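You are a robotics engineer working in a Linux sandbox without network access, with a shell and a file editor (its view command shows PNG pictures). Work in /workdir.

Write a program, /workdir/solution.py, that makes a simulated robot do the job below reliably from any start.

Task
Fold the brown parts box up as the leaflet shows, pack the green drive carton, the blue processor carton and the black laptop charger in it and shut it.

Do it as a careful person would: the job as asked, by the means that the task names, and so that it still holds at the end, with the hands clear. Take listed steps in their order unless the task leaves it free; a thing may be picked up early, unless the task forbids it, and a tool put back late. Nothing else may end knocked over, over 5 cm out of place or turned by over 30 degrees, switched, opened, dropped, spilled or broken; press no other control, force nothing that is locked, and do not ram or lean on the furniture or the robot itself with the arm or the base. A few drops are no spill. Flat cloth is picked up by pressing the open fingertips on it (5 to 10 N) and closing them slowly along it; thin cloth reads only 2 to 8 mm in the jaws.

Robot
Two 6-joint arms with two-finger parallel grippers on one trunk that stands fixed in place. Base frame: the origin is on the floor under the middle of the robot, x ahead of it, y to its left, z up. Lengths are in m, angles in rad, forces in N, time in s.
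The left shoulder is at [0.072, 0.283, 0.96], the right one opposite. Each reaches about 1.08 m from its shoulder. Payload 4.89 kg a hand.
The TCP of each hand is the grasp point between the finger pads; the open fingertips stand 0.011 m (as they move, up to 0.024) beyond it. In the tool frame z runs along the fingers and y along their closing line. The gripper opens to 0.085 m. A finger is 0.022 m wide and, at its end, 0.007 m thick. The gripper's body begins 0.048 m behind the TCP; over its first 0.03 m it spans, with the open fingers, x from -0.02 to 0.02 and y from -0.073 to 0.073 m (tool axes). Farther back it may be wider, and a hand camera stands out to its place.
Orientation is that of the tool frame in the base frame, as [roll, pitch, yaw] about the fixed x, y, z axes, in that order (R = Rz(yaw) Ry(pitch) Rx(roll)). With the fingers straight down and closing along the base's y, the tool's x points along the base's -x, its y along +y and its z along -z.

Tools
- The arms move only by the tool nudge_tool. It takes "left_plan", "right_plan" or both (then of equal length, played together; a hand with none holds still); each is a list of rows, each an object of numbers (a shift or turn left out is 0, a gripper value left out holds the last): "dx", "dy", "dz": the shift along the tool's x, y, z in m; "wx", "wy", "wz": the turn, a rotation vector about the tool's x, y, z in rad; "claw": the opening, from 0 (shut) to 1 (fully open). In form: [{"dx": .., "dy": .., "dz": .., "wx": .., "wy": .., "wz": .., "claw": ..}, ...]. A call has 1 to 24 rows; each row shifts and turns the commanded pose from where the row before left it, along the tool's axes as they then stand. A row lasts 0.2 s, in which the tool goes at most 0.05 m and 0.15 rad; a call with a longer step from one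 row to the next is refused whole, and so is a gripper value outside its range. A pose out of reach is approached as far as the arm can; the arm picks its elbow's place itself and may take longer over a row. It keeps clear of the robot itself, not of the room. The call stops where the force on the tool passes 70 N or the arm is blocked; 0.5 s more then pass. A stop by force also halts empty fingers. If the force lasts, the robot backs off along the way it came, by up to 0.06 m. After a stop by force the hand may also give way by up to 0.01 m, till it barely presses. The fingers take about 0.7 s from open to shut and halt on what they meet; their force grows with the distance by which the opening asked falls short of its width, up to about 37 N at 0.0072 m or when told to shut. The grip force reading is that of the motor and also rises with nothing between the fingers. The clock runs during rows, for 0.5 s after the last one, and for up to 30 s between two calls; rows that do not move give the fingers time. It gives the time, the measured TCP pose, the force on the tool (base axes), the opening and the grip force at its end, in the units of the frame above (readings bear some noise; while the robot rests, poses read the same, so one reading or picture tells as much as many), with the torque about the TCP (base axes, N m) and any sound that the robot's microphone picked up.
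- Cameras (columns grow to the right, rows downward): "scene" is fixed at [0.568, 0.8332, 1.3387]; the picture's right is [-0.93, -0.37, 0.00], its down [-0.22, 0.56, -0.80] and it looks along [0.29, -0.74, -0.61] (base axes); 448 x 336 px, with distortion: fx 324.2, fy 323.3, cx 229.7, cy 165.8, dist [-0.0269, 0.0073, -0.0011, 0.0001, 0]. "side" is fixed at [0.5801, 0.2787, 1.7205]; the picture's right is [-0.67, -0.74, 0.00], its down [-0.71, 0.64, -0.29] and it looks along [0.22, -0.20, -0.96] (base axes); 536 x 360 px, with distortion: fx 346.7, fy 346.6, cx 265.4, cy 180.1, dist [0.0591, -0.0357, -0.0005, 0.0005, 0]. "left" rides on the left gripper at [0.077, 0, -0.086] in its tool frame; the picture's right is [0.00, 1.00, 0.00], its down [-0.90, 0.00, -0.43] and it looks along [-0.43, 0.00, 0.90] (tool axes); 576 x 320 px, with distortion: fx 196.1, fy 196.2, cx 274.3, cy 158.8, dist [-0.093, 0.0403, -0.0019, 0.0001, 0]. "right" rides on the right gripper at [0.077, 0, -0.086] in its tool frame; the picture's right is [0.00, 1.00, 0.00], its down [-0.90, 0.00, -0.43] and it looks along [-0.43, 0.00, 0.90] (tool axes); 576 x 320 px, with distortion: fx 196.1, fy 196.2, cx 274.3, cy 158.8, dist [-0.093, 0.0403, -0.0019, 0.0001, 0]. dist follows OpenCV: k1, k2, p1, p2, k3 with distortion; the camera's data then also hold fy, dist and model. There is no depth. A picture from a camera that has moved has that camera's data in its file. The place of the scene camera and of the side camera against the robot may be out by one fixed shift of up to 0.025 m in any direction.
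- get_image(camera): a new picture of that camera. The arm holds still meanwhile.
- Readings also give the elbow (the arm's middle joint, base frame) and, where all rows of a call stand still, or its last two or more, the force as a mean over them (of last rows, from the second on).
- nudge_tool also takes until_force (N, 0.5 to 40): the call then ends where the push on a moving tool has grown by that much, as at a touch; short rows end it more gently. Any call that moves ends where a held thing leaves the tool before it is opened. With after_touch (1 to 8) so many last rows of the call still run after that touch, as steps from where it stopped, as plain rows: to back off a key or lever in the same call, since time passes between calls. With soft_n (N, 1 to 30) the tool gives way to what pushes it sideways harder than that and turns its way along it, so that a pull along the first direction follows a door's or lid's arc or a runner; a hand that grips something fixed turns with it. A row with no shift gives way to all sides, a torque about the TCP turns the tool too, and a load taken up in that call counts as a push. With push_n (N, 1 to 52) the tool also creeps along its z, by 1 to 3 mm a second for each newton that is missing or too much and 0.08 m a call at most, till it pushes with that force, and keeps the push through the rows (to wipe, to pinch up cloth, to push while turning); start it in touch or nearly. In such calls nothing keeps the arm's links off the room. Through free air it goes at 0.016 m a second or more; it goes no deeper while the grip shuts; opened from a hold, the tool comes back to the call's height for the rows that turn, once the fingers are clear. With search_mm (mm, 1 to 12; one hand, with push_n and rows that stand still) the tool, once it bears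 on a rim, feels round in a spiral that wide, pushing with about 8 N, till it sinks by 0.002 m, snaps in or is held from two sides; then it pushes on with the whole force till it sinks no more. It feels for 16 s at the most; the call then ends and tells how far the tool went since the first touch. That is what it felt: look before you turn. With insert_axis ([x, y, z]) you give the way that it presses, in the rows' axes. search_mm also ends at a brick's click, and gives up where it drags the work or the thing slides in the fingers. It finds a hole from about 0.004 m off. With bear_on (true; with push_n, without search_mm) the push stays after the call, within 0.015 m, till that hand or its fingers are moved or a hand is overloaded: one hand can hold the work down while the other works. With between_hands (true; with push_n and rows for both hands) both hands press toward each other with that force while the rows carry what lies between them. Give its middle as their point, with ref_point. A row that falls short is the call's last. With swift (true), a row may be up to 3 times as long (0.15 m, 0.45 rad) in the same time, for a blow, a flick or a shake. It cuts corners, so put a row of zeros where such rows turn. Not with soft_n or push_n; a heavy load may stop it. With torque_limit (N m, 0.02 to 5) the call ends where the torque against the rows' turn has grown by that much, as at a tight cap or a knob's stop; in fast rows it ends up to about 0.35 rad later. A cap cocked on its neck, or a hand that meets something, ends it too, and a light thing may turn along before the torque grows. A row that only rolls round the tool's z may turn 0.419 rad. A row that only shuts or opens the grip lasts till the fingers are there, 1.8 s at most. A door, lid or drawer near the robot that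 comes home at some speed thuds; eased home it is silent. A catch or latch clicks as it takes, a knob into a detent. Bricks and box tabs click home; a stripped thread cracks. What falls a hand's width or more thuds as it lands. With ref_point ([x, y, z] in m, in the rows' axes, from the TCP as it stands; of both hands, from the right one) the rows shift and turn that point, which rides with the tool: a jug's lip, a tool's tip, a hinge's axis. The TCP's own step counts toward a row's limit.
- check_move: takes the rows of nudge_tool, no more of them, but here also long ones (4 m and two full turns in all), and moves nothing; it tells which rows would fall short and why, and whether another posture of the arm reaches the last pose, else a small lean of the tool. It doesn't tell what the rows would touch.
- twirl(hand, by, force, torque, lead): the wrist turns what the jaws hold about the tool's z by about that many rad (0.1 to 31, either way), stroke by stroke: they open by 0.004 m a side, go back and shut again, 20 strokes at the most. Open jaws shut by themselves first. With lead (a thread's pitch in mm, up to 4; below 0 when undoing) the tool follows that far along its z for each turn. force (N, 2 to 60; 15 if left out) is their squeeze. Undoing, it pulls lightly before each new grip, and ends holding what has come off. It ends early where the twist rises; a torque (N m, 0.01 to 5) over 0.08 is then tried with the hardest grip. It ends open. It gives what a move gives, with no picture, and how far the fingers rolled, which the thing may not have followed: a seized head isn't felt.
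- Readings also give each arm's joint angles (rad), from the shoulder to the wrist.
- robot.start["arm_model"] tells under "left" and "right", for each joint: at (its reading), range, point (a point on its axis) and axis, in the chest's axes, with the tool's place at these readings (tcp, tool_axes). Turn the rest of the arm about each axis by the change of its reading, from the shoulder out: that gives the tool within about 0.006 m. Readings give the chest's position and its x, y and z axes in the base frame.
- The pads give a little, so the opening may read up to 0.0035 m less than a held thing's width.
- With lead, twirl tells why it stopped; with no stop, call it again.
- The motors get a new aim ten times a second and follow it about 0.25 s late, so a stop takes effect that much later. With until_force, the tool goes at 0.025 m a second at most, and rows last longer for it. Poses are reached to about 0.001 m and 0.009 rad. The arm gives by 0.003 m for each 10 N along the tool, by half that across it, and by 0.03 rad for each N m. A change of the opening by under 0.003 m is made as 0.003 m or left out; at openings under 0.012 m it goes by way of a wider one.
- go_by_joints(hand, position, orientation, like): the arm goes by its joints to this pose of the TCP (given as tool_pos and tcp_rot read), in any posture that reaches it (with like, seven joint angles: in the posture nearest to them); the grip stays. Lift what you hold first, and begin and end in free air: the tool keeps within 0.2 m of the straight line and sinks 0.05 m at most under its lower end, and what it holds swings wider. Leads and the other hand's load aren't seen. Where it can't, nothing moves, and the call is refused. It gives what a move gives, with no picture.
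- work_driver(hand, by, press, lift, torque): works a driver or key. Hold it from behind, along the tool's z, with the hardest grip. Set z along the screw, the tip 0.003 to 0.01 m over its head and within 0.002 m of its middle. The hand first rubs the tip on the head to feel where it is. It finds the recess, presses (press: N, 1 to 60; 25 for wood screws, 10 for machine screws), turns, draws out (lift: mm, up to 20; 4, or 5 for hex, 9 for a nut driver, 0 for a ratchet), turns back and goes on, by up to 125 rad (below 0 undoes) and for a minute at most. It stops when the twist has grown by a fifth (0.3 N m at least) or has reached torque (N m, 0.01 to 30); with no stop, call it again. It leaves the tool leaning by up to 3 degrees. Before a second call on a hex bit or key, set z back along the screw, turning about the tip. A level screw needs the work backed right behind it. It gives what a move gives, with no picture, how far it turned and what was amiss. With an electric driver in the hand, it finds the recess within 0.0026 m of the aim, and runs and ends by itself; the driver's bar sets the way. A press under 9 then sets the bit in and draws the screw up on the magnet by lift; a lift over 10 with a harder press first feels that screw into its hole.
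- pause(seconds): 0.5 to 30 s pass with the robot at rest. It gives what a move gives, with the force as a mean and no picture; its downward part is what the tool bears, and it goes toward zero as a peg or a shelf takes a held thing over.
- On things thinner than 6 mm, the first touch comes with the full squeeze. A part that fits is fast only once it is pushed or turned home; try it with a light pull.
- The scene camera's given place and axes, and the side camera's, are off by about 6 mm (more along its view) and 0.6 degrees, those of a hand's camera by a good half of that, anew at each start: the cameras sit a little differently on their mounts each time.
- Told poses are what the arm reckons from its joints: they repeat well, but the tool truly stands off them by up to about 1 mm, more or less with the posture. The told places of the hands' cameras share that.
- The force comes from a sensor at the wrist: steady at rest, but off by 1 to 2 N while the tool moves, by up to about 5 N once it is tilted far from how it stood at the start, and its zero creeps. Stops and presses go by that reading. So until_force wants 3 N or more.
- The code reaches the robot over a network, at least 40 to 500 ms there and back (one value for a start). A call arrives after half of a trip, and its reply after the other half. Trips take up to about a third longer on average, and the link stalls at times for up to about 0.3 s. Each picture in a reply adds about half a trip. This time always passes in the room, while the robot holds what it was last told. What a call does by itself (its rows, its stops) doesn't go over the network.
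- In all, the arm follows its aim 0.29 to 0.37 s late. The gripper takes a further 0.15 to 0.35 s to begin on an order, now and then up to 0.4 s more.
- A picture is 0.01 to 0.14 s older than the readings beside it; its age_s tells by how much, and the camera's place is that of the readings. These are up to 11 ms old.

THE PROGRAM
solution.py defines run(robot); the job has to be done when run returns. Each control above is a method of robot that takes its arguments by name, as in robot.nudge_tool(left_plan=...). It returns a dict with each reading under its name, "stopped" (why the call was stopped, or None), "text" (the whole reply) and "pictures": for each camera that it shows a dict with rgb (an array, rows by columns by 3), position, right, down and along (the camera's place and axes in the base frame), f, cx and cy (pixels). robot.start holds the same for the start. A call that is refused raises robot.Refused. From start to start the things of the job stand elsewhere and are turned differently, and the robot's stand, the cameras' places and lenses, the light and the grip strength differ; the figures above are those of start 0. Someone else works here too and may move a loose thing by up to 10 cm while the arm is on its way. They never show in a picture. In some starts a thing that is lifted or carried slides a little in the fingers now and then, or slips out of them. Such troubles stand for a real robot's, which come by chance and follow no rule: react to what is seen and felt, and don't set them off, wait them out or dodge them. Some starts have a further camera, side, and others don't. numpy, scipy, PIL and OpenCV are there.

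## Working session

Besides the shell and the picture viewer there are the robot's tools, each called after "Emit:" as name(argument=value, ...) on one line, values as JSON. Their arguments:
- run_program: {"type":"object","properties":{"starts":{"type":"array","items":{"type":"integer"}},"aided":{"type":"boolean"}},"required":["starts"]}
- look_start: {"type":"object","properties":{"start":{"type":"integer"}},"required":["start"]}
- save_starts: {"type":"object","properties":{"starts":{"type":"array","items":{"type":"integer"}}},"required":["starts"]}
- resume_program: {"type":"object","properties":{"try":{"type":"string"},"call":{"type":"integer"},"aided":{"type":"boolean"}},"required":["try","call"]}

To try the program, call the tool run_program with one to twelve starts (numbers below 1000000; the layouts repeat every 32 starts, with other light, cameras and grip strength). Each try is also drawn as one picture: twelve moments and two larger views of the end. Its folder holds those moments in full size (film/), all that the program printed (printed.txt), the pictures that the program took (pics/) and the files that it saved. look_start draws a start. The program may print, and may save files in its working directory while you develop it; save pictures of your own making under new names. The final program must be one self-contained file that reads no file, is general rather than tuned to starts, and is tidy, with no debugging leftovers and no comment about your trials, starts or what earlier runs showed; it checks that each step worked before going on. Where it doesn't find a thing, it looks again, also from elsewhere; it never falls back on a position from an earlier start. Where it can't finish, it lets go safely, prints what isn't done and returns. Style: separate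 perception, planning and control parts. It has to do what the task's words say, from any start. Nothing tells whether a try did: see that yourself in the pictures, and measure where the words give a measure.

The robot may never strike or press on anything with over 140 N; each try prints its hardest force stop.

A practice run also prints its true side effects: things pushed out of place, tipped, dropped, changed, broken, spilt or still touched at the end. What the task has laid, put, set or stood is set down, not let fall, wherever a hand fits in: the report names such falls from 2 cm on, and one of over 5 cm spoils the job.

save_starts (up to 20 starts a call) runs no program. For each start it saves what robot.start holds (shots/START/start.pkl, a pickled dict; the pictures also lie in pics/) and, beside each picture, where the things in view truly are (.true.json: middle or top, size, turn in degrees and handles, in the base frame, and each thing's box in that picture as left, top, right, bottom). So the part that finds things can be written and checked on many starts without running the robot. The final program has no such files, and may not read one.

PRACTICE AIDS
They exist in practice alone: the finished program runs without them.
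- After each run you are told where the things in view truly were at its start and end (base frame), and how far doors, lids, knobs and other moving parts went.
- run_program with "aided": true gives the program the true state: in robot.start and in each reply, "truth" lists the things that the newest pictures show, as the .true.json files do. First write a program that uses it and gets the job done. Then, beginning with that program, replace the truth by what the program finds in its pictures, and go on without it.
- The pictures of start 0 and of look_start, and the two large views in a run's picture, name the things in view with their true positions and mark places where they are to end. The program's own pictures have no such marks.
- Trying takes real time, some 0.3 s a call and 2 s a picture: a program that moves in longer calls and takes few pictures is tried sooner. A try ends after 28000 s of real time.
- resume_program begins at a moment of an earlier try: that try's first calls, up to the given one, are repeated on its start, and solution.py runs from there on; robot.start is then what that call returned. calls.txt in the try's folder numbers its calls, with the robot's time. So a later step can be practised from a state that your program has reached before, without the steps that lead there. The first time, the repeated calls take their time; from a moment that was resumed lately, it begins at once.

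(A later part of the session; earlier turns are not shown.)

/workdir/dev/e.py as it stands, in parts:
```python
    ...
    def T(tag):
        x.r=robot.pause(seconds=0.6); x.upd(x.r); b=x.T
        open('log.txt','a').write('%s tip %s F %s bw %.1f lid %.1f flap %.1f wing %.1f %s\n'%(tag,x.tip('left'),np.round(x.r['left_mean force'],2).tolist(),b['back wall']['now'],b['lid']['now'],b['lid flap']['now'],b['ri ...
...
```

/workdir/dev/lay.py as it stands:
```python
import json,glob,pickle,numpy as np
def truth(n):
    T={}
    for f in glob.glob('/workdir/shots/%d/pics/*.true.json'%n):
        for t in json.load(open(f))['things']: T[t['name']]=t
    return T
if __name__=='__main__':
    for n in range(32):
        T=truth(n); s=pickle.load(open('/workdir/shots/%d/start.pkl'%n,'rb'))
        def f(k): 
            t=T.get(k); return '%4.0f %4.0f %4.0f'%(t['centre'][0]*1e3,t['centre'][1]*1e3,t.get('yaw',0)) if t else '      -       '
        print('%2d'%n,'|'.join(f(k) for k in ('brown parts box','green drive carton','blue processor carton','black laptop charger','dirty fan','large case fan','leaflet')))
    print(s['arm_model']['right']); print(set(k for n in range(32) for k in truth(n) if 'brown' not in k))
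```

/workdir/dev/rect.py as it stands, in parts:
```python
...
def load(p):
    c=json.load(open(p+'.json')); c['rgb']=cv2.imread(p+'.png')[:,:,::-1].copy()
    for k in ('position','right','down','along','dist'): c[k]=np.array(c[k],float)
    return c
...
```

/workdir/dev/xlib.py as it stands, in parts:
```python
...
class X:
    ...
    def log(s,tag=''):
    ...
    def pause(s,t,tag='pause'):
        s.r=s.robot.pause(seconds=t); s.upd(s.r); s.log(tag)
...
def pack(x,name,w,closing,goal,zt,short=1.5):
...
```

```bash
mkdir -p /workdir/dev/src; cd /workdir/dev/src; cat > 1_shapes.py <<'EOF'
"""Fold the parts box, pack the two cartons and the charger in it and shut it.

The file has five parts: shapes, perception, planning, control and the job.
Lengths are in mm, angles in degrees and forces in N, except at the robot's interface.

The box's frame lies on the bench under the middle of its floor, with y toward the lid.
The bench's frame lies at its near right corner, with x away from the robot.
"""
import itertools
import re
from collections import namedtuple

import cv2
import numpy as np
from scipy.optimize import least_squares
from scipy.spatial.transform import Rotation

# ======================================================================================
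# Shapes
# ======================================================================================

X, Y, UP = np.eye(3)


class Setback(Exception):
    """A step did not work out."""


def about(axis, angle):
    return Rotation.from_rotvec(np.radians(angle) * np.asarray(axis, float)).as_matrix()


def wrap(angle, period=360.0):
    return (angle + period / 2) % period - period / 2


def spoke(out, angle):
    """The level direction `out`, raised by `angle`."""
    return np.cos(np.radians(angle)) * out + np.sin(np.radians(angle)) * UP


def rectangle(x0, x1, y0, y1):
    return [(x0, y0), (x1, y0), (x1, y1), (x0, y1)]


def along_outline(corners, spacing):
    """Evenly spread points (z = 0) on a polygon's edges, and the edges' directions there."""
    corners = np.c_[np.array(corners, float), np.zeros(len(corners))]
    points, directions = [], []
    for start, end in zip(corners, np.roll(corners, -1, axis=0)):
        length = np.linalg.norm(end - start)
        count = int(np.ceil(length / spacing))
        points.append(start + np.outer((np.arange(count) + 0.5) / count, end - start))
        directions.append(np.tile((end - start) / length, (count, 1)))
    return np.vstack(points), np.vstack(directions)


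class Frame(namedtuple('Frame', 'x y z yaw')):
    """A level frame, given in the robot's base frame."""

    @property
    def origin(self):
        return np.array(self[:3])

    @property
    def turn(self):
        return about(UP, self.yaw)

    def world(self, points):
        return np.asarray(points, float) @ self.turn.T + self.origin

    def local(self, points):
        return (np.asarray(points, float) - self.origin) @ self.turn

    def child(self, x, y, yaw=0.0, z=0.0):
        """The frame that lies at this place in this frame."""
        return Frame(*self.world([x, y, z]), self.yaw + yaw)

    def place_of(self, other):
        """x, y and yaw of another frame in this one."""
        return np.append(self.local(other.origin)[:2], wrap(other.yaw - self.yaw))


BASE = Frame(0.0, 0.0, 0.0, 0.0)

# The blank. Hinges lie in the middle of the card's thickness.
CARD = 3.0
HALF_WIDTH, HALF_DEPTH, WALL = 91.5, 76.5, 51.0
EAR_HINGE, WALL_TOP, LID, LID_HALF_WIDTH, TUCK = 73.1, 7.0, 143.0, 87.0, 42.0
LID_HINGE = HALF_DEPTH + WALL
FLAP_HINGE = LID_HINGE + LID
NEAR, FAR = -1, 1

Panel = namedtuple('Panel', 'parent hinge out corners')


def make_panels():
    def across(parent, hinge, end, half_width, end_half_width):
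        corners = [(-half_width, hinge), (half_width, hinge), (end_half_width, end), (-end_half_width, end)]
        return Panel(parent, hinge * Y, np.sign(hinge) * Y, corners)

    roll = LID_HINGE + WALL_TOP
    panels = {
        'floor': Panel(None, None, None, rectangle(-HALF_WIDTH, HALF_WIDTH, -HALF_DEPTH, HALF_DEPTH)),
        'front': across('floor', -HALF_DEPTH, -LID_HINGE, HALF_WIDTH, HALF_WIDTH),
        'top': across('front', -LID_HINGE, -roll, 88.5, 88.5),
        'inner': across('top', -roll, -184.0, 88.5, 86.0),
        'back': across('floor', HALF_DEPTH, LID_HINGE, HALF_WIDTH, HALF_WIDTH),
        'lid': across('back', LID_HINGE, FLAP_HINGE, LID_HALF_WIDTH, LID_HALF_WIDTH),
        'flap': across('lid', FLAP_HINGE, FLAP_HINGE + TUCK, 82.0, 71.0),
    }
    wing = [(87, 133), (100, 140), (115, 157), (129, 181), (129, 248), (87, 264)]
    for name, side in (('near', NEAR), ('far', FAR)):
        def mirrored(corners):
            return [(side * x, y) for x, y in corners]

        wall = rectangle(HALF_WIDTH, HALF_WIDTH + WALL, -EAR_HINGE, EAR_HINGE)
        panels[name + ' side'] = Panel('floor', side * HALF_WIDTH * X, side * X, mirrored(wall))
        panels[name + ' wing'] = Panel('lid', side * LID_HALF_WIDTH * X, side * X, mirrored(wing))
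        panels[name + ' tab'] = Panel('inner', -184.0 * Y, -Y, mirrored(rectangle(33, 67, -187, -184)))
        for place, end, tip in (('front', -1, 133.0), ('back', 1, 131.0)):
            ear = [(94.5, EAR_HINGE), (141, EAR_HINGE), (141, tip - 20), (131, tip), (94.5, tip)]
            panels[f'{name} {place} ear'] = Panel(name + ' side', end * EAR_HINGE * Y, end * Y,
                                                  mirrored([(x, end * y) for x, y in ear]))
    return panels


PANELS = make_panels()
BLANK_MIDDLE = 63.0


def folded(name, bends, points):
    """Where points of a panel of the flat blank are once the hinges are bent by `bends`."""
    while PANELS[name].parent:
        panel = PANELS[name]
        if bends.get(name):
            pivot = panel.hinge + CARD / 2 * UP
            points = (points - pivot) @ about(np.cross(panel.out, UP), bends[name]).T + pivot
        name = panel.parent
    return points


def slab(corners, height):
    """The corners of a polygon that is drawn up to a height."""
    return np.array([(x, y, z) for z in (0.0, height) for x, y in corners], float)


class Thing(namedtuple('Thing', 'name colour length width height grip squeeze grip_height berth')):
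    """A thing to pack. It is gripped over its `grip` side, which then lies along the box's x."""

    @property
    def corners(self):
        return rectangle(-self.length / 2, self.length / 2, -self.width / 2, self.width / 2)


THINGS = (
    Thing('green drive carton', 'green', 100.0, 40.0, 18.0, 40.0, 2.5, 6.0, (-42.0, 2.0)),
    Thing('blue processor carton', 'blue', 55.0, 55.0, 20.0, 55.0, 2.5, 7.0, (30.0, 30.0)),
    Thing('black laptop charger', 'black', 72.0, 44.0, 26.0, 72.0, 6.0, 11.0, (28.0, -28.0)),
)
EOF
cat > 2_perception.py <<'EOF'


# ======================================================================================
# Perception
# ======================================================================================

BENCH_HEIGHT = 740.0        # first guess; the height is then felt with the fingertips
CELL = 4.0                  # of the plan view
CARD_BLUE_TO_RED = 0.66     # of card, against the bench's white
MOUNT_SPREAD = np.array([3.0] * 3 + [np.radians(0.4)] * 3)

# Edge points of the box that were found in a view: the panel and flat place of each,
# where it was seen, the edge's normal in the picture and how much it counts.
Marks = namedtuple('Marks', 'view panel flat seen normal weight')
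BoxFit = namedtuple('BoxFit', 'frame bends marks')


def sample(image, pixels):
    pixels = np.asarray(pixels, np.float32)
    flat = pixels.reshape(-1, pixels.shape[-2], 2)
    values = cv2.remap(image, flat, None, cv2.INTER_LINEAR, borderMode=cv2.BORDER_CONSTANT)
    return values.reshape(pixels.shape[:-1] + image.shape[2:])


def draw_hulls(shape, point_sets, scale=1.0):
    """A mask of the convex hulls of sets of pixels."""
    mask = np.zeros((int(shape[0] * scale), int(shape[1] * scale)), np.uint8)
    for pixels in point_sets:
        pixels = np.clip((pixels + 0.5) * scale - 0.5, -8000, 8000)
        cv2.fillConvexPoly(mask, cv2.convexHull(np.int32(np.round(pixels * 16))), 1, shift=4)
    return mask


def disc(radius):
    return cv2.getStructuringElement(cv2.MORPH_ELLIPSE, (2 * radius + 1, 2 * radius + 1))


class View:
    """A hand camera's picture. `mount` is how far that camera sits off its told place."""

    def __init__(self, picture, mount, tcp, turn, gap):
        self.picture, self.mount = picture, mount
        self.place = 1000 * np.array(picture['position'])
        self.axes = np.array([picture['right'], picture['down'], picture['along']], float)
        rgb = np.asarray(picture['rgb'], np.float32) + 4
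        self.shape = rgb.shape[:2]
        self.free = 1 - np.float32(cv2.dilate(self.hand_mask(tcp, turn, gap), disc(4)))
        self.free[:2] = self.free[-2:] = self.free[:, :2] = self.free[:, -2:] = 0
        self.rgb = rgb / self.bench_white(rgb)
        self.uncard = self.rgb[..., 2] - CARD_BLUE_TO_RED * self.rgb[..., 0]
        red, green, blue = np.moveaxis(np.log(cv2.GaussianBlur(self.rgb, (0, 0), 0.7)), -1, 0)
        bright, warm, leafy = (red + green + blue) / 3, red - blue, green - (red + blue) / 2
        self.colours = {
            'bench': (bright > -0.36) & (warm > -0.13) & (warm < 0.2) & (abs(leafy) < 0.07),
            'card': (warm > 0.27) & (bright > -1.3) & (leafy < 0.16),
            'green': (leafy > 0.13 + np.maximum(warm, 0) / 2) & (bright > -1.9),
            'blue': (warm < -0.27) & (leafy < 0.13),
            'black': (bright < -1.05) & (warm > -0.27) & (leafy < 0.25),
        }

    def hand_mask(self, tcp, turn, gap):
        half = gap / 2
        tips = [(x, side * (half + 9), 27) for x in (-12, 12) for side in (-1, 1)]
        roots = [(x, side * (half + 32), -28) for x in (-15, 15) for side in (-1, 1)]
        knuckles = [(x, side * 75, -68) for x in (-21, 21) for side in (-1, 1)]
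        return draw_hulls(self.shape, [self.project(tcp + np.array(tips + roots + knuckles) @ turn.T)])

    def bench_white(self, rgb):
        """The colour of the bench top: that of the brightest wide patch at the bench's height."""
        x, y = np.meshgrid(np.arange(540.0, 980.0, 6), np.arange(-360.0, 700.0, 6))
        pixels = self.project(np.dstack([x, y, np.full_like(x, BENCH_HEIGHT)]))
        colours = sample(cv2.blur(rgb, (5, 5)), pixels)[sample(self.free, pixels) > 0.99]
        if len(colours) < 100:
            colours = rgb.reshape(-1, 3)
        return np.median(colours[colours[:, 2] >= np.percentile(colours[:, 2], 88)], axis=0)

    def project(self, points, mount=None):
        mount = self.mount if mount is None else mount
        local = (points - self.place) @ self.axes.T - mount[:3]
        local = local @ Rotation.from_rotvec(mount[3:]).as_matrix()
        depth = np.maximum(local[..., 2], 1.0)
        x, y = np.clip(local[..., 0] / depth, -3, 3), np.clip(local[..., 1] / depth, -3, 3)
        lens = self.picture
        k1, k2, p1, p2, k3 = lens.get('dist', (0.0,) * 5)
        r2 = x * x + y * y
        radial = 1 + r2 * (k1 + r2 * (k2 + r2 * k3))
        u = x * radial + 2 * p1 * x * y + p2 * (r2 + 2 * x * x)
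        v = y * radial + 2 * p2 * x * y + p1 * (r2 + 2 * y * y)
        return np.stack([lens['f'] * u + lens['cx'], lens.get('fy', lens['f']) * v + lens['cy']], -1)

    def shows(self, colour, points):
        """For each point: 1 where it has this colour, -1 where it has not, 0 where it isn't in view."""
        pixels = self.project(points)
        return (2 * sample(np.float32(self.colours[colour]), pixels) - 1) * (sample(self.free, pixels) > 0.99)

    def normals(self, points, directions):
        """The pixels of points on edges, and the edges' normals in the picture."""
        pixels = self.project(points)
        along = self.project(points + directions) - pixels
        along /= np.maximum(np.linalg.norm(along, axis=1, keepdims=True), 1e-9)
        return pixels, along[:, ::-1] * [1, -1]

    def find_steps(self, signal, pixels, normals, reach):
        """Searches along each normal for where `signal` steps up.

        Gives the pixel, the step's height (0 where there is none) and the level below it.
        """
        spans = np.arange(-reach - 3, reach + 3.1, 0.5)
        lines = pixels[:, None] + spans[:, None] * normals[:, None]
        aside = normals[:, None, ::-1] * [1, -1]
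        profile = np.mean([sample(signal, lines + k * aside) for k in (-1.5, 0, 1.5)], axis=0)
        windows = np.lib.stride_tricks.sliding_window_view(profile, 13, axis=1)
        free = np.lib.stride_tricks.sliding_window_view(sample(self.free, lines), 13, axis=1).min(2) > 0.99
        slope = (windows[..., 7:10].mean(2) - windows[..., 3:6].mean(2)) * free
        rows, best = np.arange(len(pixels)), np.argmax(slope * (1 - 0.4 * abs(spans[6:-6]) / reach), axis=1)
        window = windows[rows, best]
        low, high = window[:, :3].mean(1), window[:, -3:].mean(1)
        height = np.where(free[rows, best], np.maximum(high - low, 0), 0)
        share = np.clip((window[:, 2:-2] - low[:, None]) / np.maximum(height, 1e-3)[:, None], 0, 1)
        offset = spans[6:-6][best] + 0.5 * (4.5 - share.sum(1))
        return pixels + offset[:, None] * normals, height, low


def plan_grid(frame, x_span, y_span, z=0.0):
    x, y = np.meshgrid(np.arange(*x_span, CELL), np.arange(*y_span, CELL), indexing='ij')
    return frame.world(np.dstack([x, y, np.full_like(x, z)]))


def match_shape(evidence, polygons, yaws):
    """The best match of a flat shape in a plan view: share of the full score, row, column, yaw."""
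    half = int(max(np.linalg.norm(corners, axis=1).max() for corners in polygons) / CELL) + 5
    padded = np.pad(np.float32(evidence), half)
    best = (-np.inf, 0, 0, 0.0)
    for yaw in yaws:
        turned = [(np.array(corners) @ about(UP, yaw)[:2, :2].T)[:, ::-1] / CELL + half for corners in polygons]
        shape = draw_hulls((2 * half + 1,) * 2, turned)
        kernel = 2 * np.float32(shape) - cv2.dilate(shape, disc(3))
        score = cv2.matchTemplate(padded, kernel, cv2.TM_CCORR) / abs(kernel).sum()
        row, column = np.unravel_index(np.argmax(score), score.shape)
        best = max(best, (score[row, column], row, column, yaw))
    return best


def find_bench(views, height):
    """The frame of the bench's near right corner."""
    def first_rise(grid, axis):
        level, seen = np.zeros(grid.shape[:2]), np.zeros(grid.shape[:2])
        for view in views:
            plain = view.shows('card', grid) < 0
            level += plain * sample(view.rgb[..., 2], view.project(grid))
            seen += plain
        known = seen.sum(1 - axis) > 12
        profile = np.lib.stride_tricks.sliding_window_view(level.sum(1 - axis) / np.maximum(seen.sum(1 - axis), 1), 6)
        known = np.lib.stride_tricks.sliding_window_view(known, 6).all(1)
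        rise = (profile[:, 4:].mean(1) - profile[:, :2].mean(1)) * known * (profile[:, 4:].mean(1) > 0.7)
        if rise.max() < 0.12:
            raise Setback("the bench's edges aren't in view")
        return np.take(grid, np.argmax(rise) + 3, axis)[0, axis] - CELL / 2

    level = Frame(0.0, 0.0, height, 0.0)
    near = first_rise(plan_grid(level, (440, 760), (-150, 600)), 0)
    right = first_rise(plan_grid(level, (near + 8, near + 160), (-480, 20)), 1)
    return fit_bench(views, Frame(near, right, height, 0.0))


def fit_bench(views, bench):
    near = np.outer(np.arange(20.0, 800.0, 8), Y)
    right = np.outer(np.arange(20.0, 320.0, 8), X)
    edge = np.vstack([near, right])
    inward = np.vstack([np.tile(X, (len(near), 1)), np.tile(Y, (len(right), 1))])
    for reach in (8, 3):
        found = []
        for view in views:
            points = bench.world(edge)
            pixels, normals = view.normals(points, np.cross(inward, UP) @ bench.turn.T)
            normals *= np.sign(np.sum((view.project(bench.world(edge + inward)) - pixels) * normals, 1))[:, None]
            seen, height, low = view.find_steps(view.rgb[..., 2], pixels, normals, reach)
            from_above = (bench.local(view.place) - edge) * inward @ np.ones(3) > 0
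            keep = (height > 0.12) & (low + height > 0.65)
            found.append((view, edge[keep], seen[keep], normals[keep], np.where(from_above, 1.0, 0.3)[keep]))

        def misfit(step):
            return np.concatenate([weight * np.sum((view.project(bench.child(*step).world(points)) - seen) * normals, 1)
                                   for view, points, seen, normals, weight in found] + [step / 100])

        bench = bench.child(*least_squares(misfit, np.zeros(3), loss='cauchy', f_scale=0.5).x)
    return bench


def find_blank(views, bench):
    """The flat blank, wherever it lies on the bench."""
    grid = plan_grid(bench, (-120, 520), (-40, 900), CARD)
    evidence = np.clip(sum(view.shows('card', grid) for view in views), -1, 1) * (bench.local(grid)[..., 0] > 0)
    polygons = [np.array(panel.corners) - [0, BLANK_MIDDLE] for panel in PANELS.values()]
    score, row, column, yaw = match_shape(evidence, polygons, np.arange(0.0, 360.0, 3))
    if score < 0.45:
        raise Setback("the flat box isn't in view")
    middle = Frame(*grid[row, column, :2], bench.z, bench.yaw + yaw)
    return fit_box(views, middle.child(0, -BLANK_MIDDLE), {})


def box_hulls(view, frame, bends, names=PANELS):
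    return [view.project(frame.world(folded(name, bends, slab(PANELS[name].corners, CARD)))) for name in names]


def mark_outline(view, frame, bends, reach):
    """Finds the box's outline in a view, near where it is expected."""
    names, flats, points, directions, hulls = [], [], [], [], []
    for name, panel in PANELS.items():
        edge, along = along_outline(panel.corners, 5.0)
        flat, along = np.vstack([edge, edge + CARD * UP]), np.vstack([along, along])
        placed = frame.world(folded(name, bends, flat))
        names += [name] * len(flat)
        flats.append(flat)
        points.append(placed)
        directions.append(frame.world(folded(name, bends, flat + along)) - placed)
        hulls.append(view.project(placed))
    hulls = [np.vstack(pair) for pair in zip(hulls, box_hulls(view, frame, bends))]
    pixels, normals = view.normals(np.vstack(points), np.vstack(directions))
    mask = np.float32(draw_hulls(view.shape, hulls, 4))

    def covered(offset):
        return sample(mask, (pixels + offset * normals + 0.5) * 4 - 0.5) > 0.5

    normals *= np.where(covered(0.5), -1, 1)[:, None]
    outer = covered(-0.5) & covered(-2.5) & ~covered(0.5) & ~covered(2) & ~covered(4)
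    outer &= sample(view.free, pixels) > 0.99
    if not outer.any():
        return Marks(view, np.array([], str), np.zeros((0, 3)), np.zeros((0, 2)), np.zeros((0, 2)), np.zeros(0))
    seen, height, low = view.find_steps(view.uncard, pixels[outer], normals[outer], reach)
    weight = np.where((height > 0.06) & (low < 0.09), np.minimum(height / 0.25, 1), 0)
    return Marks(view, np.array(names)[outer], np.vstack(flats)[outer], seen, normals[outer], weight)


def mark_errors(marks, frame, bends, mount=None):
    """By how many pixels the box, so placed and bent, misses each mark."""
    points = marks.flat.copy()
    for name in set(marks.panel):
        points[marks.panel == name] = folded(name, bends, marks.flat[marks.panel == name])
    return np.sum((marks.view.project(frame.world(points), mount) - marks.seen) * marks.normal, 1)


def fit_box(views, frame, bends, loose=()):
    """Fits the box's place, and the bends of the `loose` hinges, to its outline in the views."""
    for reach in (10, 6, 3, 2):
        marks = [mark_outline(view, frame, bends, reach) for view in views]

        def state(step):
            return frame.child(*step[:3]), {**bends, **{name: bends[name] + by for name, by in zip(loose, step[3:])}}

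        def misfit(step):
            return np.concatenate([each.weight * mark_errors(each, *state(step)) for each in marks] + [step / 30])

        frame, bends = state(least_squares(misfit, np.zeros(3 + len(loose)), loss='cauchy', f_scale=reach / 4,
                                           max_nfev=15).x)
    return BoxFit(frame, bends, marks)


def support(fit, names=PANELS):
    """The share of these panels' outline that is seen where the fit has it, and the number of points tried."""
    hits = np.concatenate([((each.weight > 0) & (abs(mark_errors(each, fit.frame, fit.bends)) < 1.3))
                           [np.isin(each.panel, list(names))] for each in fit.marks])
    return (hits.mean() if len(hits) else 0.0), len(hits)


def calibrate(groups, mounts):
    """Corrects the cameras' `mounts` from groups of views, each of the flat blank at rest in one place."""
    sides = list(mounts)
    frames = [frame for frame, _ in groups]
    for reach in (6, 3, 2):
        marks = [[mark_outline(view, frame, {}, reach) for view in views] for frame, (_, views) in zip(frames, groups)]

        def state(values):
            trial = {id(mounts[side]): values[6 * i:6 * i + 6] * MOUNT_SPREAD for i, side in enumerate(sides)}
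            steps = values[6 * len(sides):].reshape(-1, 3)
            return trial, [frame.child(*step) for frame, step in zip(frames, steps)]

        def misfit(values):
            trial, placed = state(values)
            return np.concatenate([each.weight * mark_errors(each, frame, {}, trial[id(each.view.mount)])
                                   for frame, group in zip(placed, marks) for each in group]
                                  + [values[:6 * len(sides)] / 2])

        start = np.concatenate([mounts[side] / MOUNT_SPREAD for side in sides] + [np.zeros(3 * len(frames))])
        trial, frames = state(least_squares(misfit, start, loss='soft_l1', f_scale=0.4, max_nfev=25).x)
        for mount in mounts.values():
            mount[:] = trial[id(mount)]
    return frames


def find_thing(views, thing, area, x_span, y_span):
    """The frame of a thing that stands in this part of `area`, or None."""
    grid = plan_grid(area, x_span, y_span, thing.height * 0.75)
    yaws = np.arange(0.0, 90.0 if thing.length == thing.width else 180.0, 10)
    found = []
    for view in views:
        mask = cv2.morphologyEx(np.uint8(view.colours[thing.colour]), cv2.MORPH_CLOSE, disc(4))
        evidence = (2 * np.float32(mask) - 1) * view.free
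        score, row, column, yaw = match_shape(sample(evidence, view.project(grid)), [thing.corners], yaws)
        if score > 0.25:
            found.append(fit_thing(view, thing, evidence, Frame(*grid[row, column, :2], area.z, area.yaw + yaw)))
    quality, frame = max(found, default=(0.0, None))
    return frame if quality > 0.6 else None


def fit_thing(view, thing, evidence, frame):
    """Moves a block until its outline covers the most evidence. Gives the fit's quality and the frame."""
    block = slab(thing.corners, thing.height)
    pixels = view.project(frame.world(block))
    corner = np.floor(pixels.min(0)) - 16
    width, height = np.int32(np.minimum(np.ptp(pixels, axis=0), 300) + 32)
    patch = np.dstack(np.meshgrid((np.arange(3 * width) - 1) / 3, (np.arange(3 * height) - 1) / 3)) + corner
    patch = sample(evidence, patch)

    def cover(trial):
        return draw_hulls((height, width), [view.project(trial.world(block)) - corner], 3)

    for step in (4.0, 2.0, 1.0, 0.5):
        for _ in range(8):
            moves = [np.zeros(3)] + [sign * step * axis for axis in np.eye(3) for sign in (-1, 1)]
            best = int(np.argmax([np.sum(patch * cover(frame.child(*move))) for move in moves]))
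            if best == 0:
                break
            frame = frame.child(*moves[best])
    inside = cover(frame)
    rim = cv2.dilate(inside, disc(12)) - inside
    return np.sum(patch * inside) / max(inside.sum(), 1) - np.sum(np.maximum(patch, 0) * rim) / max(rim.sum(), 1), frame


class Clearance:
    """How far places on the bench are from whatever stands there, other than the blank."""

    X_SPAN, Y_SPAN = (-320, 520), (-120, 1000)

    def __init__(self, views, bench, blank, things):
        grid = plan_grid(bench, self.X_SPAN, self.Y_SPAN)
        places = bench.local(grid)
        free = np.any([view.shows('bench', grid) > 0.5 for view in views], axis=0) & (places[..., 1] > 0)
        free |= places[..., 0] < 2 * CELL
        free |= cv2.dilate(self.footprint(bench, blank, [panel.corners for panel in PANELS.values()]), disc(2)) > 0
        taken = cv2.morphologyEx(np.uint8(~free), cv2.MORPH_OPEN, disc(2))
        for thing, frame in things.items():
            taken |= self.footprint(bench, frame, [thing.corners])
        self.distance = CELL * (cv2.distanceTransform(1 - taken, cv2.DIST_L2, 5)
                                - cv2.distanceTransform(taken, cv2.DIST_L2, 5))

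    def pixels(self, places):
        return (places[..., 1::-1] - [self.Y_SPAN[0], self.X_SPAN[0]]) / CELL

    def footprint(self, bench, frame, polygons):
        shape = (np.ptp(self.X_SPAN) / CELL, np.ptp(self.Y_SPAN) / CELL)
        return draw_hulls(shape, [self.pixels(bench.local(frame.world(slab(corners, 0)))) for corners in polygons])

    def at(self, places):
        """The clearance at places in the bench's frame; below 0 inside an obstacle."""
        return sample(self.distance, self.pixels(places))
EOF
cd /workdir; cat > dev/t_survey.py <<'EOF'
import sys,pickle,time; sys.path.insert(0,'dev')
from lay import truth
exec(''.join(open('dev/src/%s.py'%f).read() for f in ('1_shapes','2_perception')))
np.set_printoptions(precision=1,suppress=True,linewidth=200)
ims=[]
for n in map(int,sys.argv[1:]) if sys.argv[1:] else range(32):
    t0=time.time(); T=truth(n); s=pickle.load(open('shots/%d/start.pkl'%n,'rb'))
    views=[View(s['pictures'][h],np.zeros(6),1000*np.array(s[h+'_tool_pos']),Rotation.from_euler('xyz',s[h+'_tcp_rot']).as_matrix(),85) for h in ('left','right')]
    try:
        bench=find_bench(views,740.); fit=find_blank(views,bench)
    except Setback as e: print(n,e); continue
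    def err(f,k,per=360):
        t=T[k]; return '   none        ' if f is None else '%5.1f%5.1f%5.1f'%(f.x-t['centre'][0]*1e3,f.y-t['centre'][1]*1e3,wrap(f.yaw-t['yaw'],per))
    th={t:find_thing(views,t,bench,(0,460),(0,400)) for t in THINGS}
    print('%2d'%n,np.array(bench)[[0,1,3]],err(fit.frame,'brown parts box'),'%.2f %d'%support(fit),*['|'+err(f,t.name,90 if t.colour=='blue' else 180) for t,f in th.items()],'%.1fs'%(time.time()-t0))
    c=Clearance(views,bench,fit.frame,{t:f for t,f in th.items() if f}); ims.append(np.uint8(np.clip(c.distance*3+40,0,255))[60:])
while len(ims)%6: ims.append(ims[0]*0)
cv2.imwrite('tmp/a.png',np.vstack([np.hstack(ims[i:i+6]) for i in range(0,len(ims),6)]))
EOF
python3 dev/t_survey.py
```

```text
 0 [ 576.8 -225.9   -0.3]  -3.9 -1.7 -0.1 0.65 347 |  2.6 -8.0  0.7 | -3.5  0.7  0.7 |   none         0.4s
 1 [ 576.1 -108.4   -0.4]  -3.2 -3.7  0.0 0.56 447 | -7.5  6.9  1.6 | -7.7 -1.7  0.1 |   none         0.4s
 2 [ 574.1 -219.6    0.2]  -4.8 -1.2  0.1 0.66 472 | -2.2  0.5 -1.8 | -3.2 -3.0  2.7 |   none         0.4s
 3 [ 583.6 -174.7    0.2]  -0.3  2.9 -0.2 0.74 469 |  3.0 -4.4 -0.3 |  2.5 -5.0 -0.8 |   none         0.4s
 4 [ 574.2 -105.2   -0.2]  -6.0 -1.1  0.4 0.69 509 |   none         |   none         |   none         0.3s
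 5 [ 579.3 -316.     0.1]  -0.8  1.4 -0.1 0.96 248 |   none         | -0.1 -1.1 -3.9 |   none         0.4s
 6 [ 630.7 -171.    -0.1]  -0.5 -1.4  0.4 0.89 373 |  1.3 -3.8  1.9 |  1.3 -2.9  2.4 |  3.0 -1.6 -7.1 0.4s
 7 [ 576.8 -232.4    0.7]  -6.5 -1.3  0.5 0.69 347 | -0.1-10.3 -0.8 | -2.0-10.8  2.2 |   none         0.4s
 8 [ 569.2 -216.8   -0.7]  -6.8  0.2  0.8 0.63 315 | -2.1 -3.0  0.8 | -5.4  0.3  0.3 |   none         0.3s
 9 [ 580.9 -223.5    0. ]   0.7  0.3 -0.3 0.76 467 |   none         | -0.6 -3.6 -4.0 |   none         0.4s
10 [ 622.3 -111.3   -0.5]  -1.2 -3.9  0.1 0.82 376 |   none         |   none         |   none         0.3s
11 [ 580.3 -223.8    0.2]  -0.5  0.3  0.4 0.82 412 |   none         |  1.2 -6.1 -0.8 |   none         0.4s
12 [ 579.3 -217.1    0.1]  -1.2  1.5 -0.1 0.91 449 | -2.0  2.2  0.1 |  0.3  1.4  1.1 |   none         0.4s
13 [ 622.3 -168.6   -0.4]  -4.3 -1.1  0.2 0.72 351 | -5.8 -3.2 -2.4 | -6.2 -2.2  0.6 | -2.9  0.3 -1.4 0.4s
14 [ 580.8 -213.4   -0.2]   2.9 -4.9 -0.4 0.81 339 |   none         |  2.1  3.8  1.3 |   none         0.4s
15 the flat box isn't in view
16 [ 574.9 -223.3    0. ]  -4.9 -0.7 -0.3 0.70 466 | -4.1 -4.8  1.0 | -5.0 -6.1  3.0 |   none         0.4s
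17 [ 575.9 -224.     0.1]  -0.5 -2.4  0.6 0.81 414 |  0.2 -5.6  0.6 | -0.8  1.8  0.1 |   none         0.4s
18 [ 575.8 -217.7   -0.2]  -6.4  0.4  0.4 0.78 399 | -0.8 13.1 -0.2 | -5.1  2.0  0.8 |   none         0.4s
19 [ 618.8 -169.7   -0.7]   2.1 -4.5  0.4 0.93 333 |   none         |  4.6 -3.1 -0.7 |   none         0.3s
20 [ 579.4 -211.5    0.1]  -0.4 -1.0 -0.1 0.88 459 | -1.4  4.1 -0.9 |   none         |   none         0.4s
21 [ 578.1 -219.6   -0.2]  -0.8 -0.2  0.2 0.96 404 | -0.0 -3.0 -0.2 | -0.3 -3.0  3.3 |   none         0.4s
22 [ 628.2 -324.1    0.2]  -1.0-13.9  0.1 0.75 294 |   none         | -1.7 -3.8  0.2 |   none         0.3s
23 [ 629.9 -322.6    0.2]  -3.1 -2.0 -0.0 0.81 546 | -1.5 -3.7 -0.8 | -2.2 -6.0 -3.8 |   none         0.4s
24 [ 578.7 -222.2   -0.4]   7.5 -6.2 -0.5 0.64 312 |  2.4 -6.8  0.6 |  1.3 -4.3 -0.9 |   none         0.4s
25 [ 577.8 -271.5   -0.3]   3.8 -1.3  0.3 0.60 458 |   none         | -1.5 -1.8  1.7 |   none         0.4s
26 [ 631.3 -227.     0. ]   1.4 -8.7  0.1 0.67 263 |   none         |   none         |   none         0.4s
27 [ 580.6 -221.7    0.1]   0.0 -0.1 -0.0 0.95 524 |  2.3 -2.0  1.6 |  2.9 -0.9  1.6 |   none         0.4s
28 [ 582.5 -213.5    0.2]   2.7  1.6  0.2 0.81 422 |   none         |  3.9  3.6 -0.8 |   none         0.4s
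29 [ 631.2 -264.     0.1]   1.7  2.9  0.1 0.52 347 |  2.0  2.8 -1.9 |  3.0  4.1  0.1 |   none         0.4s
30 [ 628.1 -221.3    0.2]  -3.6 -2.4 -0.3 0.75 385 | -2.0 -5.4  0.2 | -2.9 -3.2  2.2 |   none         0.4s
31 [ 580.3 -226.8   -0.1]   1.9 -3.1  0.2 0.60 491 |  4.5 -9.0 -0.6 |  3.4 -8.8  1.4 |   none         0.4s
```

```bash
cd /workdir/dev/src; python3 - <<'EOF'
s=open('2_perception.py').read()
a=s.index("    def first_rise(grid, axis):"); b=s.index("    level = Frame(0.0, 0.0, height, 0.0)")
s=s[:a]+'''    def first_rise(grid, axis):
        blue = np.concatenate([np.where(view.shows('card', grid) < -0.9, sample(view.rgb[..., 2], view.project(grid)), 0)
                               for view in views], axis=1 - axis)
        lines = [line[line > 0] for line in np.moveaxis(blue, axis, 0)]
        profile = [np.percentile(line, 70) if len(line) > 12 else np.nan for line in lines]
        windows = np.lib.stride_tricks.sliding_window_view(profile, 8)
        rise = np.nan_to_num((windows[:, 5:].mean(1) - windows[:, :3].mean(1)) * (windows[:, 5:].mean(1) > 0.7))
        if rise.max() < 0.12:
            raise Setback("the bench's edges aren't in view")
        return np.take(grid, np.argmax(rise) + 4, axis)[0, axis] - CELL / 2

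'''+s[b:]
open('2_perception.py','w').write(s)
EOF
cat > 3_planning.py <<'EOF'


# ======================================================================================
# Planning
# ======================================================================================

FULL_GAP = 85.0
FLANK = 11.0                # half a finger's width
CAMERA = np.array([77.0, 0.0, -86.0])
SHELF = (215.0, -25.0)      # the shelf fills what lies beyond this x and right of this y of the bench
OVERHANG_PLACE = 58.0       # the box's middle from the bench's edge: its near side then hangs over

# A waypoint: the point between the fingertips' ends, the hand's attitude, the opening,
# and by how much less than that opening is asked of the fingers.
Way = namedtuple('Way', 'tip turn gap squeeze', defaults=(0.0, 0.0))
Grasp = namedtuple('Grasp', 'frame gap')


def attitude(yaw=0.0, lean=0.0, toward=0.0):
    """Fingers down, turned by `yaw`; the hand's back then leans toward the bearing `toward`.

    At yaw 0 the camera is on the robot's side and the fingers close along y.
    """
    return about(about(UP, toward) @ Y, lean) @ about(UP, yaw) @ np.diag([-1.0, 1.0, -1.0])


def tip_reach(gap):
    """How far the fingertips stand beyond the TCP: they swing back as they open."""
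    return np.sqrt(57.5 ** 2 - (gap / 2 - 5.6) ** 2) - 33.5


def tool_pose(frame, way):
    turn = frame.turn @ way.turn
    return frame.world(way.tip) - tip_reach(way.gap) * turn[:, 2], turn


class Arm:
    """Where an arm's links go for a pose of its tool."""

    def __init__(self, model, chest):
        points = 1000 * (np.array(model['point']) + chest)
        across, roll = np.array(model['axis'][1]), np.array(model['axis'][6])
        self.shoulder = points[0]
        self.offset = (points[5] - points[0]) @ across
        self.upper = np.linalg.norm(np.cross(points[3] - points[1], across))
        self.fore = np.linalg.norm(np.cross(points[4] - points[3], across))
        self.wrist = np.linalg.norm(np.cross(points[6] - points[5], roll))
        self.hand = abs((1000 * (np.array(model['tcp']) + chest) - points[5]) @ roll)

    def posture(self, tcp, turn):
        """The stretch that the arm has to spare, its wrist's roll, and balls (middle, radius) round its links."""
        middle = tcp - self.hand * turn[:, 2]
        reach = middle - self.shoulder
        bearing = np.arctan2(reach[1], reach[0]) - np.arcsin(self.offset / np.hypot(*reach[:2]))
        across = np.array([-np.sin(bearing), np.cos(bearing), 0.0])
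        back = np.cross(across, turn[:, 2])
        back /= np.linalg.norm(back)
        fore_end = middle + self.wrist * back - self.offset * across
        spare = self.upper + self.fore - np.linalg.norm(fore_end - self.shoulder)
        roll = np.degrees(np.arccos(np.clip(back @ turn[:, 0], -1, 1)))
        balls = [(fore_end, 72), (middle + self.wrist * back, 60), (middle, 60), (tcp + turn @ CAMERA, 32),
                 (tcp - 120 * turn[:, 2], 45)] + [(tcp + turn @ [0, side * 60, -62], 22) for side in (-1, 1)]
        balls += [(fore_end + share * (self.shoulder - fore_end), 50) for share in (0.08, 0.16, 0.24)]
        return spare, roll, balls

    def leeway(self, bench, frame, ways):
        """How far the arm stays from its limits and from the shelf at the worst of these waypoints."""
        margins = []
        for way in ways:
            spare, roll, balls = self.posture(*tool_pose(frame, way))
            margins += [spare - 3, 165 - roll]
            for middle, radius in balls:
                x, y, _ = bench.local(middle)
                margins.append(np.hypot(max(SHELF[0] - x, 0), max(y - SHELF[1], 0)) - radius - 10)
        return min(margins)


def outline_of(polygons, spacing=14.0):
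    return np.vstack([along_outline(corners, spacing)[0] for corners in polygons])[:, :2]


def placed(points, places):
    """Flat points, moved to each of the places (x, y, yaw)."""
    places = np.asarray(places, float)
    turned = (points[:, 0] + 1j * points[:, 1]) * np.exp(1j * np.radians(places[..., 2:]))
    return np.stack([turned.real, turned.imag], -1) + places[..., None, :2]


def choose_place(clearance, bench, polygons, wanted_y):
    """A place at the bench's edge where this outline is free, near the base frame's `wanted_y`."""
    places = np.array([(OVERHANG_PLACE, y, 0.0) for y in np.arange(200.0, 600.0, 2)])
    room = clearance.at(placed(outline_of(polygons), places)).min(1)
    best = np.argmax(np.minimum(room, 22) - 0.03 * abs(places[:, 1] + bench.y - wanted_y))
    if room[best] < -8:
        raise Setback("there is no room for the box at the bench's edge")
    return places[best]


def folding_place(clearance, bench):
    """Where the flat blank is folded, with room for the fingers beside it."""
    fingers = rectangle(-180, 180, -135, 135)
    return choose_place(clearance, bench, [panel.corners for panel in PANELS.values()] + [fingers], 160.0)


def packing_place(clearance, bench):
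    """Where the tray gets its lid and is packed, with room for the fingers at both ends."""
    return choose_place(clearance, bench, [rectangle(-100, 100, -112, 340), rectangle(-165, 165, 190, 270)], 110.0)


def plan_slide(clearance, start, goal):
    """Places (x, y, yaw) by which the blank slides from start to goal past the obstacles, in short turns."""
    def shifted(places, by):
        return np.concatenate([placed(np.array([[0.0, by]]), places)[..., 0, :], places[..., 2:]], -1)

    start, goal = shifted(np.array(start), BLANK_MIDDLE), shifted(np.array(goal), BLANK_MIDDLE)
    goal[2] = start[2] + wrap(goal[2] - start[2])
    outline = outline_of([panel.corners for name, panel in PANELS.items() if name != 'floor'], 25.0) - [0, BLANK_MIDDLE]
    weights = np.array([1.0, 1.0, 2.5])

    def cost(routes):
        legs = np.diff(routes, axis=1)
        places = routes[:, :-1, None] + legs[:, :, None] * np.linspace(0.02, 0.98, 14)[:, None]
        points = placed(outline, places)
        room = clearance.at(points.reshape(-1, len(outline), 2)).min(1).reshape(places.shape[:3])
        room = np.minimum(room, places[..., 0] - 30)
        length = np.linalg.norm(legs * weights, axis=2)
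        return np.sum(length * np.mean(1 + (np.maximum(20 - room, 0) / 6) ** 3, axis=2), axis=1)

    random = np.random.default_rng(0)
    route = np.linspace(start, goal, 4)
    for spread in (70, 50, 35, 25, 15, 10):
        routes = np.tile(route, (300, 1, 1))
        routes[1:, 1:3] += random.normal(size=(299, 2, 3)) * [spread, spread, spread * (0.1 + abs(goal - start)[2] / 200)]
        route = routes[np.argmin(cost(routes))]
    stops = [start]
    for corner in route[1:]:
        pieces = int(abs(corner - stops[-1])[2] // 30) + 1
        stops += list(np.linspace(stops[-1], corner, pieces + 1)[1:])
    return shifted(np.array(stops), -BLANK_MIDDLE)


def slide_fingers(places):
    """Two points of the blank, left and right of its middle, that stay on the bench at all these places."""
    yaw = np.mean([places[0][2], places[-1][2]])
    polygons = [np.float32(panel.corners) for panel in PANELS.values()]
    ring = np.array([spoke(X, angle)[[0, 2]] for angle in range(0, 360, 45)]) * 22

    def usable(point):
        on_card = all(any(cv2.pointPolygonTest(corners, tuple(map(float, point + offset)), False) >= 0
                          for corners in polygons) for offset in ring)
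        return on_card and placed(point[None], places)[:, 0, 0].min() > 25

    fingers = {}
    for side, sign in (('left', 1), ('right', -1)):
        options = [np.array([0, BLANK_MIDDLE]) + placed(np.array([[x, sign * y]]), [0, 0, -yaw])[0]
                   for y in (115, 100, 85) for x in (0, 25, -25, 50)]
        fingers[side] = next(filter(usable, options), None)
        if fingers[side] is None:
            raise Setback('the blank hangs too far over the edge')
    return fingers


def room_for(points, obstacles):
    """The least distance from the points to the obstacles, each a frame and a rectangle in it."""
    gaps = [np.inf]
    for frame, corners in obstacles:
        low, high = np.min(corners, axis=0), np.max(corners, axis=0)
        beyond = np.maximum(low - frame.local(points)[:, :2], frame.local(points)[:, :2] - high)
        gaps.append(np.min(np.linalg.norm(np.maximum(beyond, 0), axis=1) + np.minimum(beyond.max(1), 0)))
    return min(gaps)


def plan_grasp(arm, bench, thing, frame, obstacles, margin=0.0):
    """The best upright grasp of the thing, or None."""
    first = 0.0 if thing.grip == thing.width else 90.0
    options = []
    for yaw in first + np.arange(0.0, 360.0, 90 if thing.length == thing.width else 180):
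        hand = frame.child(0, 0, yaw)
        for gap in np.minimum(thing.grip + np.array([20.0, 11.0]), FULL_GAP):
            ways = [Way([0, 0, z], attitude(), gap) for z in (thing.grip_height, 85)]
            fingers = np.vstack([along_outline(rectangle(-FLANK, FLANK, side * gap / 2, side * (gap / 2 + 10)), 5.0)[0]
                                 for side in (-1, 1)])
            room = room_for(hand.world(fingers), obstacles)
            if room > 3 + margin and arm.leeway(bench, hand, ways) > margin:
                options.append((min(room, 10) + gap / 4 - abs(wrap(hand.yaw - bench.yaw - 60)) / 60, Grasp(hand, gap)))
    return max(options, default=(0, None))[1]


def plan_fetch(arm, bench, box, thing, frame, obstacles):
    """Where a fingertip can draw the thing so that it can be grasped, and the hand's attitude; or None."""
    start = bench.place_of(frame)
    outline = along_outline(thing.corners, 10.0)[0]
    least = min(room_for(frame.world(outline), obstacles) - 1.0, 6.0)
    spots = np.array(list(itertools.product(np.arange(55.0, 330.0, 15), np.arange(60.0, 480.0, 15))))
    spots = spots[np.argsort(np.linalg.norm(spots - start[:2], axis=1))]
    for margin, spot in itertools.product((18.0, 6.0), spots):
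        goal = bench.child(*spot, start[2])
        if box.local(goal.origin)[1] > 0 or room_for(goal.world(outline), obstacles) < margin:
            continue
        path = [bench.child(*place, start[2]) for place in np.linspace(start[:2], spot, 12)]
        if plan_grasp(arm, bench, thing, goal, obstacles, margin) is None:
            continue
        if room_for(np.vstack([stop.world(outline) for stop in path]), obstacles) < least:
            continue
        for lean, toward in itertools.product((15, 25, 35, 45, 52), (180, 150, 210)):
            turn = attitude(-90, lean, toward)
            ways = [Way([*place, thing.height + z], turn) for place in (start[:2], spot) for z in (0, 70)]
            if arm.leeway(bench, bench, ways) > 8:
                return goal, turn
    return None
EOF
cat > 4_control.py <<'EOF'


# ======================================================================================
# Control
# ======================================================================================

SIDES = ('left', 'right')
ROWS_A_CALL = 24
STIFFNESS = 2.5             # N per mm by which a pressing hand is commanded on


class Slipped(Setback):
    """What the hand carried has left it."""


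class Hands:
    """Moves the two hands through waypoints, and reads their forces and cameras."""

    def __init__(self, robot):
        self.robot, self.reply = robot, robot.start
        self.aim = {side: self.pose(side) for side in SIDES}
        self.zero = {side: np.zeros(3) for side in SIDES}
        self.mounts = {side: np.zeros(6) for side in SIDES}
        self.clicks = 0

    def pose(self, side):
        return (1000 * np.array(self.reply[side + '_tool_pos']),
                Rotation.from_euler('xyz', self.reply[side + '_tcp_rot']).as_matrix())

    def gap(self, side):
        return float(np.clip(1000 * self.reply[side + '_finger_gap'], 0, FULL_GAP))

    def way(self, side, frame):
        """Where the hand is, as a waypoint."""
        tcp, turn = self.pose(side)
        return Way(frame.local(tcp + tip_reach(self.gap(side)) * turn[:, 2]), frame.turn.T @ turn, self.gap(side))

    def force(self, side, frame):
        """The force on the hand since it last hovered."""
        return (np.array(self.reply[side + '_contact_force']) - self.zero[side]) @ frame.turn

    def look(self, side):
        picture = self.robot.get_image(camera=side)['pictures'][side]
        return View(picture, self.mounts[side], *self.pose(side), self.gap(side))

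    def wait(self, seconds):
        self.take(self.robot.pause(seconds=seconds))

    def take(self, reply):
        self.reply = reply
        self.clicks += sum(line.count('click') for line in reply['text'].splitlines() if 'heard' in line)

    def move(self, frame, left=None, right=None, step=40.0, settle=0, carrying=False, **options):
        """Takes the hands through waypoints, by at most `step` a row. Tells whether a touch ended it."""
        paths = {side: [ways] if isinstance(ways, Way) else list(ways)
                 for side, ways in zip(SIDES, (left, right)) if ways is not None}
        count = max(map(len, paths.values()))
        goals = [{side: (*tool_pose(frame, way), max(way.gap - way.squeeze, 0) / FULL_GAP)
                  for side, way in zip(paths, (ways[min(i, len(ways) - 1)] for ways in paths.values()))}
                 for i in range(count)]
        goals += goals[-1:] * settle
        interruptions = 0
        while goals:
            goals = self.subdivide(goals, step)
            batch, goals = goals[:ROWS_A_CALL], goals[ROWS_A_CALL:]
            self.take(self.robot.nudge_tool(**{side + '_plan': self.rows(side, batch) for side in paths}, **options))
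            stopped = self.reply['stopped']
            for side in paths:
                self.aim[side] = self.pose(side) if stopped else batch[-1][side][:2]
            short = [side for side in paths if any(f'{side} hand out of reach' in key for key in self.reply)]
            if short and not self.nearly_there(short, batch[-1]):
                raise Setback(f'the {short[0]} hand cannot reach there')
            if not stopped:
                continue
            if 'left the tool' in stopped and carrying:
                raise Slipped('the thing slipped out of the fingers')
            if 'left the tool' in stopped and interruptions < 4:
                row = re.search(r'row (\d+)', stopped)
                goals = batch[int(row.group(1)) - 1 if row else -1:] + goals
                interruptions += 1
            elif 'until_force' in options and 'as much as was asked' in stopped:
                return True
            else:
                raise Setback(stopped)
        return False

    def nearly_there(self, sides, goal):
        for side in sides:
            self.aim[side] = self.pose(side)
        return all(np.linalg.norm(self.aim[side][0] - goal[side][0]) < 6 for side in sides)

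    def subdivide(self, goals, step):
        """Puts poses between the goals, so that each is one row from the last."""
        last, poses = dict(self.aim), []
        for goal in goals:
            shift = {side: goal[side][0] - last[side][0] for side in goal}
            twist = {side: Rotation.from_matrix(last[side][1].T @ goal[side][1]).as_rotvec() for side in goal}
            count = int(np.ceil(max([1.0] + [np.linalg.norm(by) / step - 1e-6 for by in shift.values()]
                                    + [np.linalg.norm(by) / 0.14 - 1e-6 for by in twist.values()])))
            for share in np.arange(1, count + 1) / count:
                poses.append({side: (last[side][0] + share * shift[side],
                                     last[side][1] @ Rotation.from_rotvec(share * twist[side]).as_matrix(), goal[side][2])
                              for side in goal})
            last.update(goal)
        return poses

    def rows(self, side, poses):
        (tcp, turn), rows = self.aim[side], []
        for pose in poses:
            values = [*turn.T @ (pose[side][0] - tcp) / 1000,
                      *Rotation.from_matrix(turn.T @ pose[side][1]).as_rotvec(), pose[side][2]]
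            rows.append({key: round(float(value), 7)
                         for key, value in zip(('dx', 'dy', 'dz', 'wx', 'wy', 'wz', 'claw'), values)})
            tcp, turn = pose[side][:2]
        return rows

    def hover(self, frame, left=None, right=None, step=40.0):
        """Goes to rest in free air; there the commanded pose and the force's zero are read anew."""
        self.move(frame, left, right, step, settle=2)
        for side, ways in zip(SIDES, (left, right)):
            if ways is not None:
                self.aim[side] = self.pose(side)
                self.zero[side] = np.array(self.reply[side + '_contact_force'])

    def press(self, side, frame, way, direction, force, travel):
        """Shifts the hand from `way` along `direction` till it presses with `force`. Gives the shift."""
        shift = 0.0
        for _ in range(4):
            missing = force + self.force(side, frame) @ direction
            wanted = float(np.clip(shift + missing / STIFFNESS, -travel, travel))
            if abs(missing) < 0.7 + 0.1 * force or wanted == shift:
                break
            shift = wanted
            self.move(frame, **{side: way._replace(tip=way.tip + shift * direction)}, step=2)
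        return shift

    def hold(self, side, frame, tip, turn, force):
        """Bears down with the shut fingers, and stays so while the other hand works."""
        tip = np.array(tip, float)
        self.hover(frame, **{side: [Way(tip + 70 * UP, turn), Way(tip + 15 * UP, turn)]})
        self.move(frame, **{side: Way(tip, turn)}, step=8)
        eased = [Way(tip - by * X, turn) for by in (0, 0, 0, 0, 0, 1.3, 2.7, 4, 4, 4, 4)]
        self.move(frame, **{side: eased}, push_n=force, bear_on=True, insert_axis=[float(v) for v in turn.T @ -UP])
        if self.force(side, frame)[2] < 0.6 * force:
            raise Setback("the hand doesn't bear on the box")

    def rise(self, side, frame, height):
        """Goes straight up to this height."""
        self.aim[side] = self.pose(side)
        way = self.way(side, frame)
        top = way._replace(tip=np.append(way.tip[:2], max(height, way.tip[2] + 25)))
        self.hover(frame, **{side: top})
EOF
cd /workdir; python3 dev/t_survey.py 4 10 15 22 26 1 | cut -c1-70; grep -o "stopped in row.*" runs/0{05,06,07,08,09,10,11,12,13,14,15,16,17,18}*/log.txt | cut -d: -f2- | sort | uniq -c | sort -rn | head -5; grep -h -o "the force on the tool[^;]*" -r runs/*/printed.txt runs/*/log.txt | sort | uniq -c | head
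```

```text
 4 [ 574.2 -105.2   -0.2]  -6.0 -1.1  0.4 0.69 508 |   none         | 
10 [ 622.7 -207.2   -0.3]  -1.2 -4.0  0.1 0.81 374 | -1.6  7.9  0.2 | 
15 the flat box isn't in view
22 [ 628.2 -324.1    0.2]  -1.0-13.9  0.1 0.75 294 |   none         | 
26 [ 631.5 -216.1    0. ]   1.4 -8.7  0.1 0.66 265 |   none         | 
 1 [ 576.1 -108.4   -0.4]  -3.2 -3.7  0.0 0.56 447 | -7.5  6.9  1.6 | 
      5 stopped in row 1 (left hand): the force on the tool changed by as much as was asked; the commanded pose now li
      2 stopped in row 4 (right hand): the held thing left the tool; the commanded pose is now the measured 
      1 stopped in row 6 (right hand): the force on the tool passed it
      1 stopped in row 1 (right hand): the force on the tool changed by as much as was asked; the commanded pose now l
     10 the force on the tool changed by as much as was asked
      1 the force on the tool passed it
```

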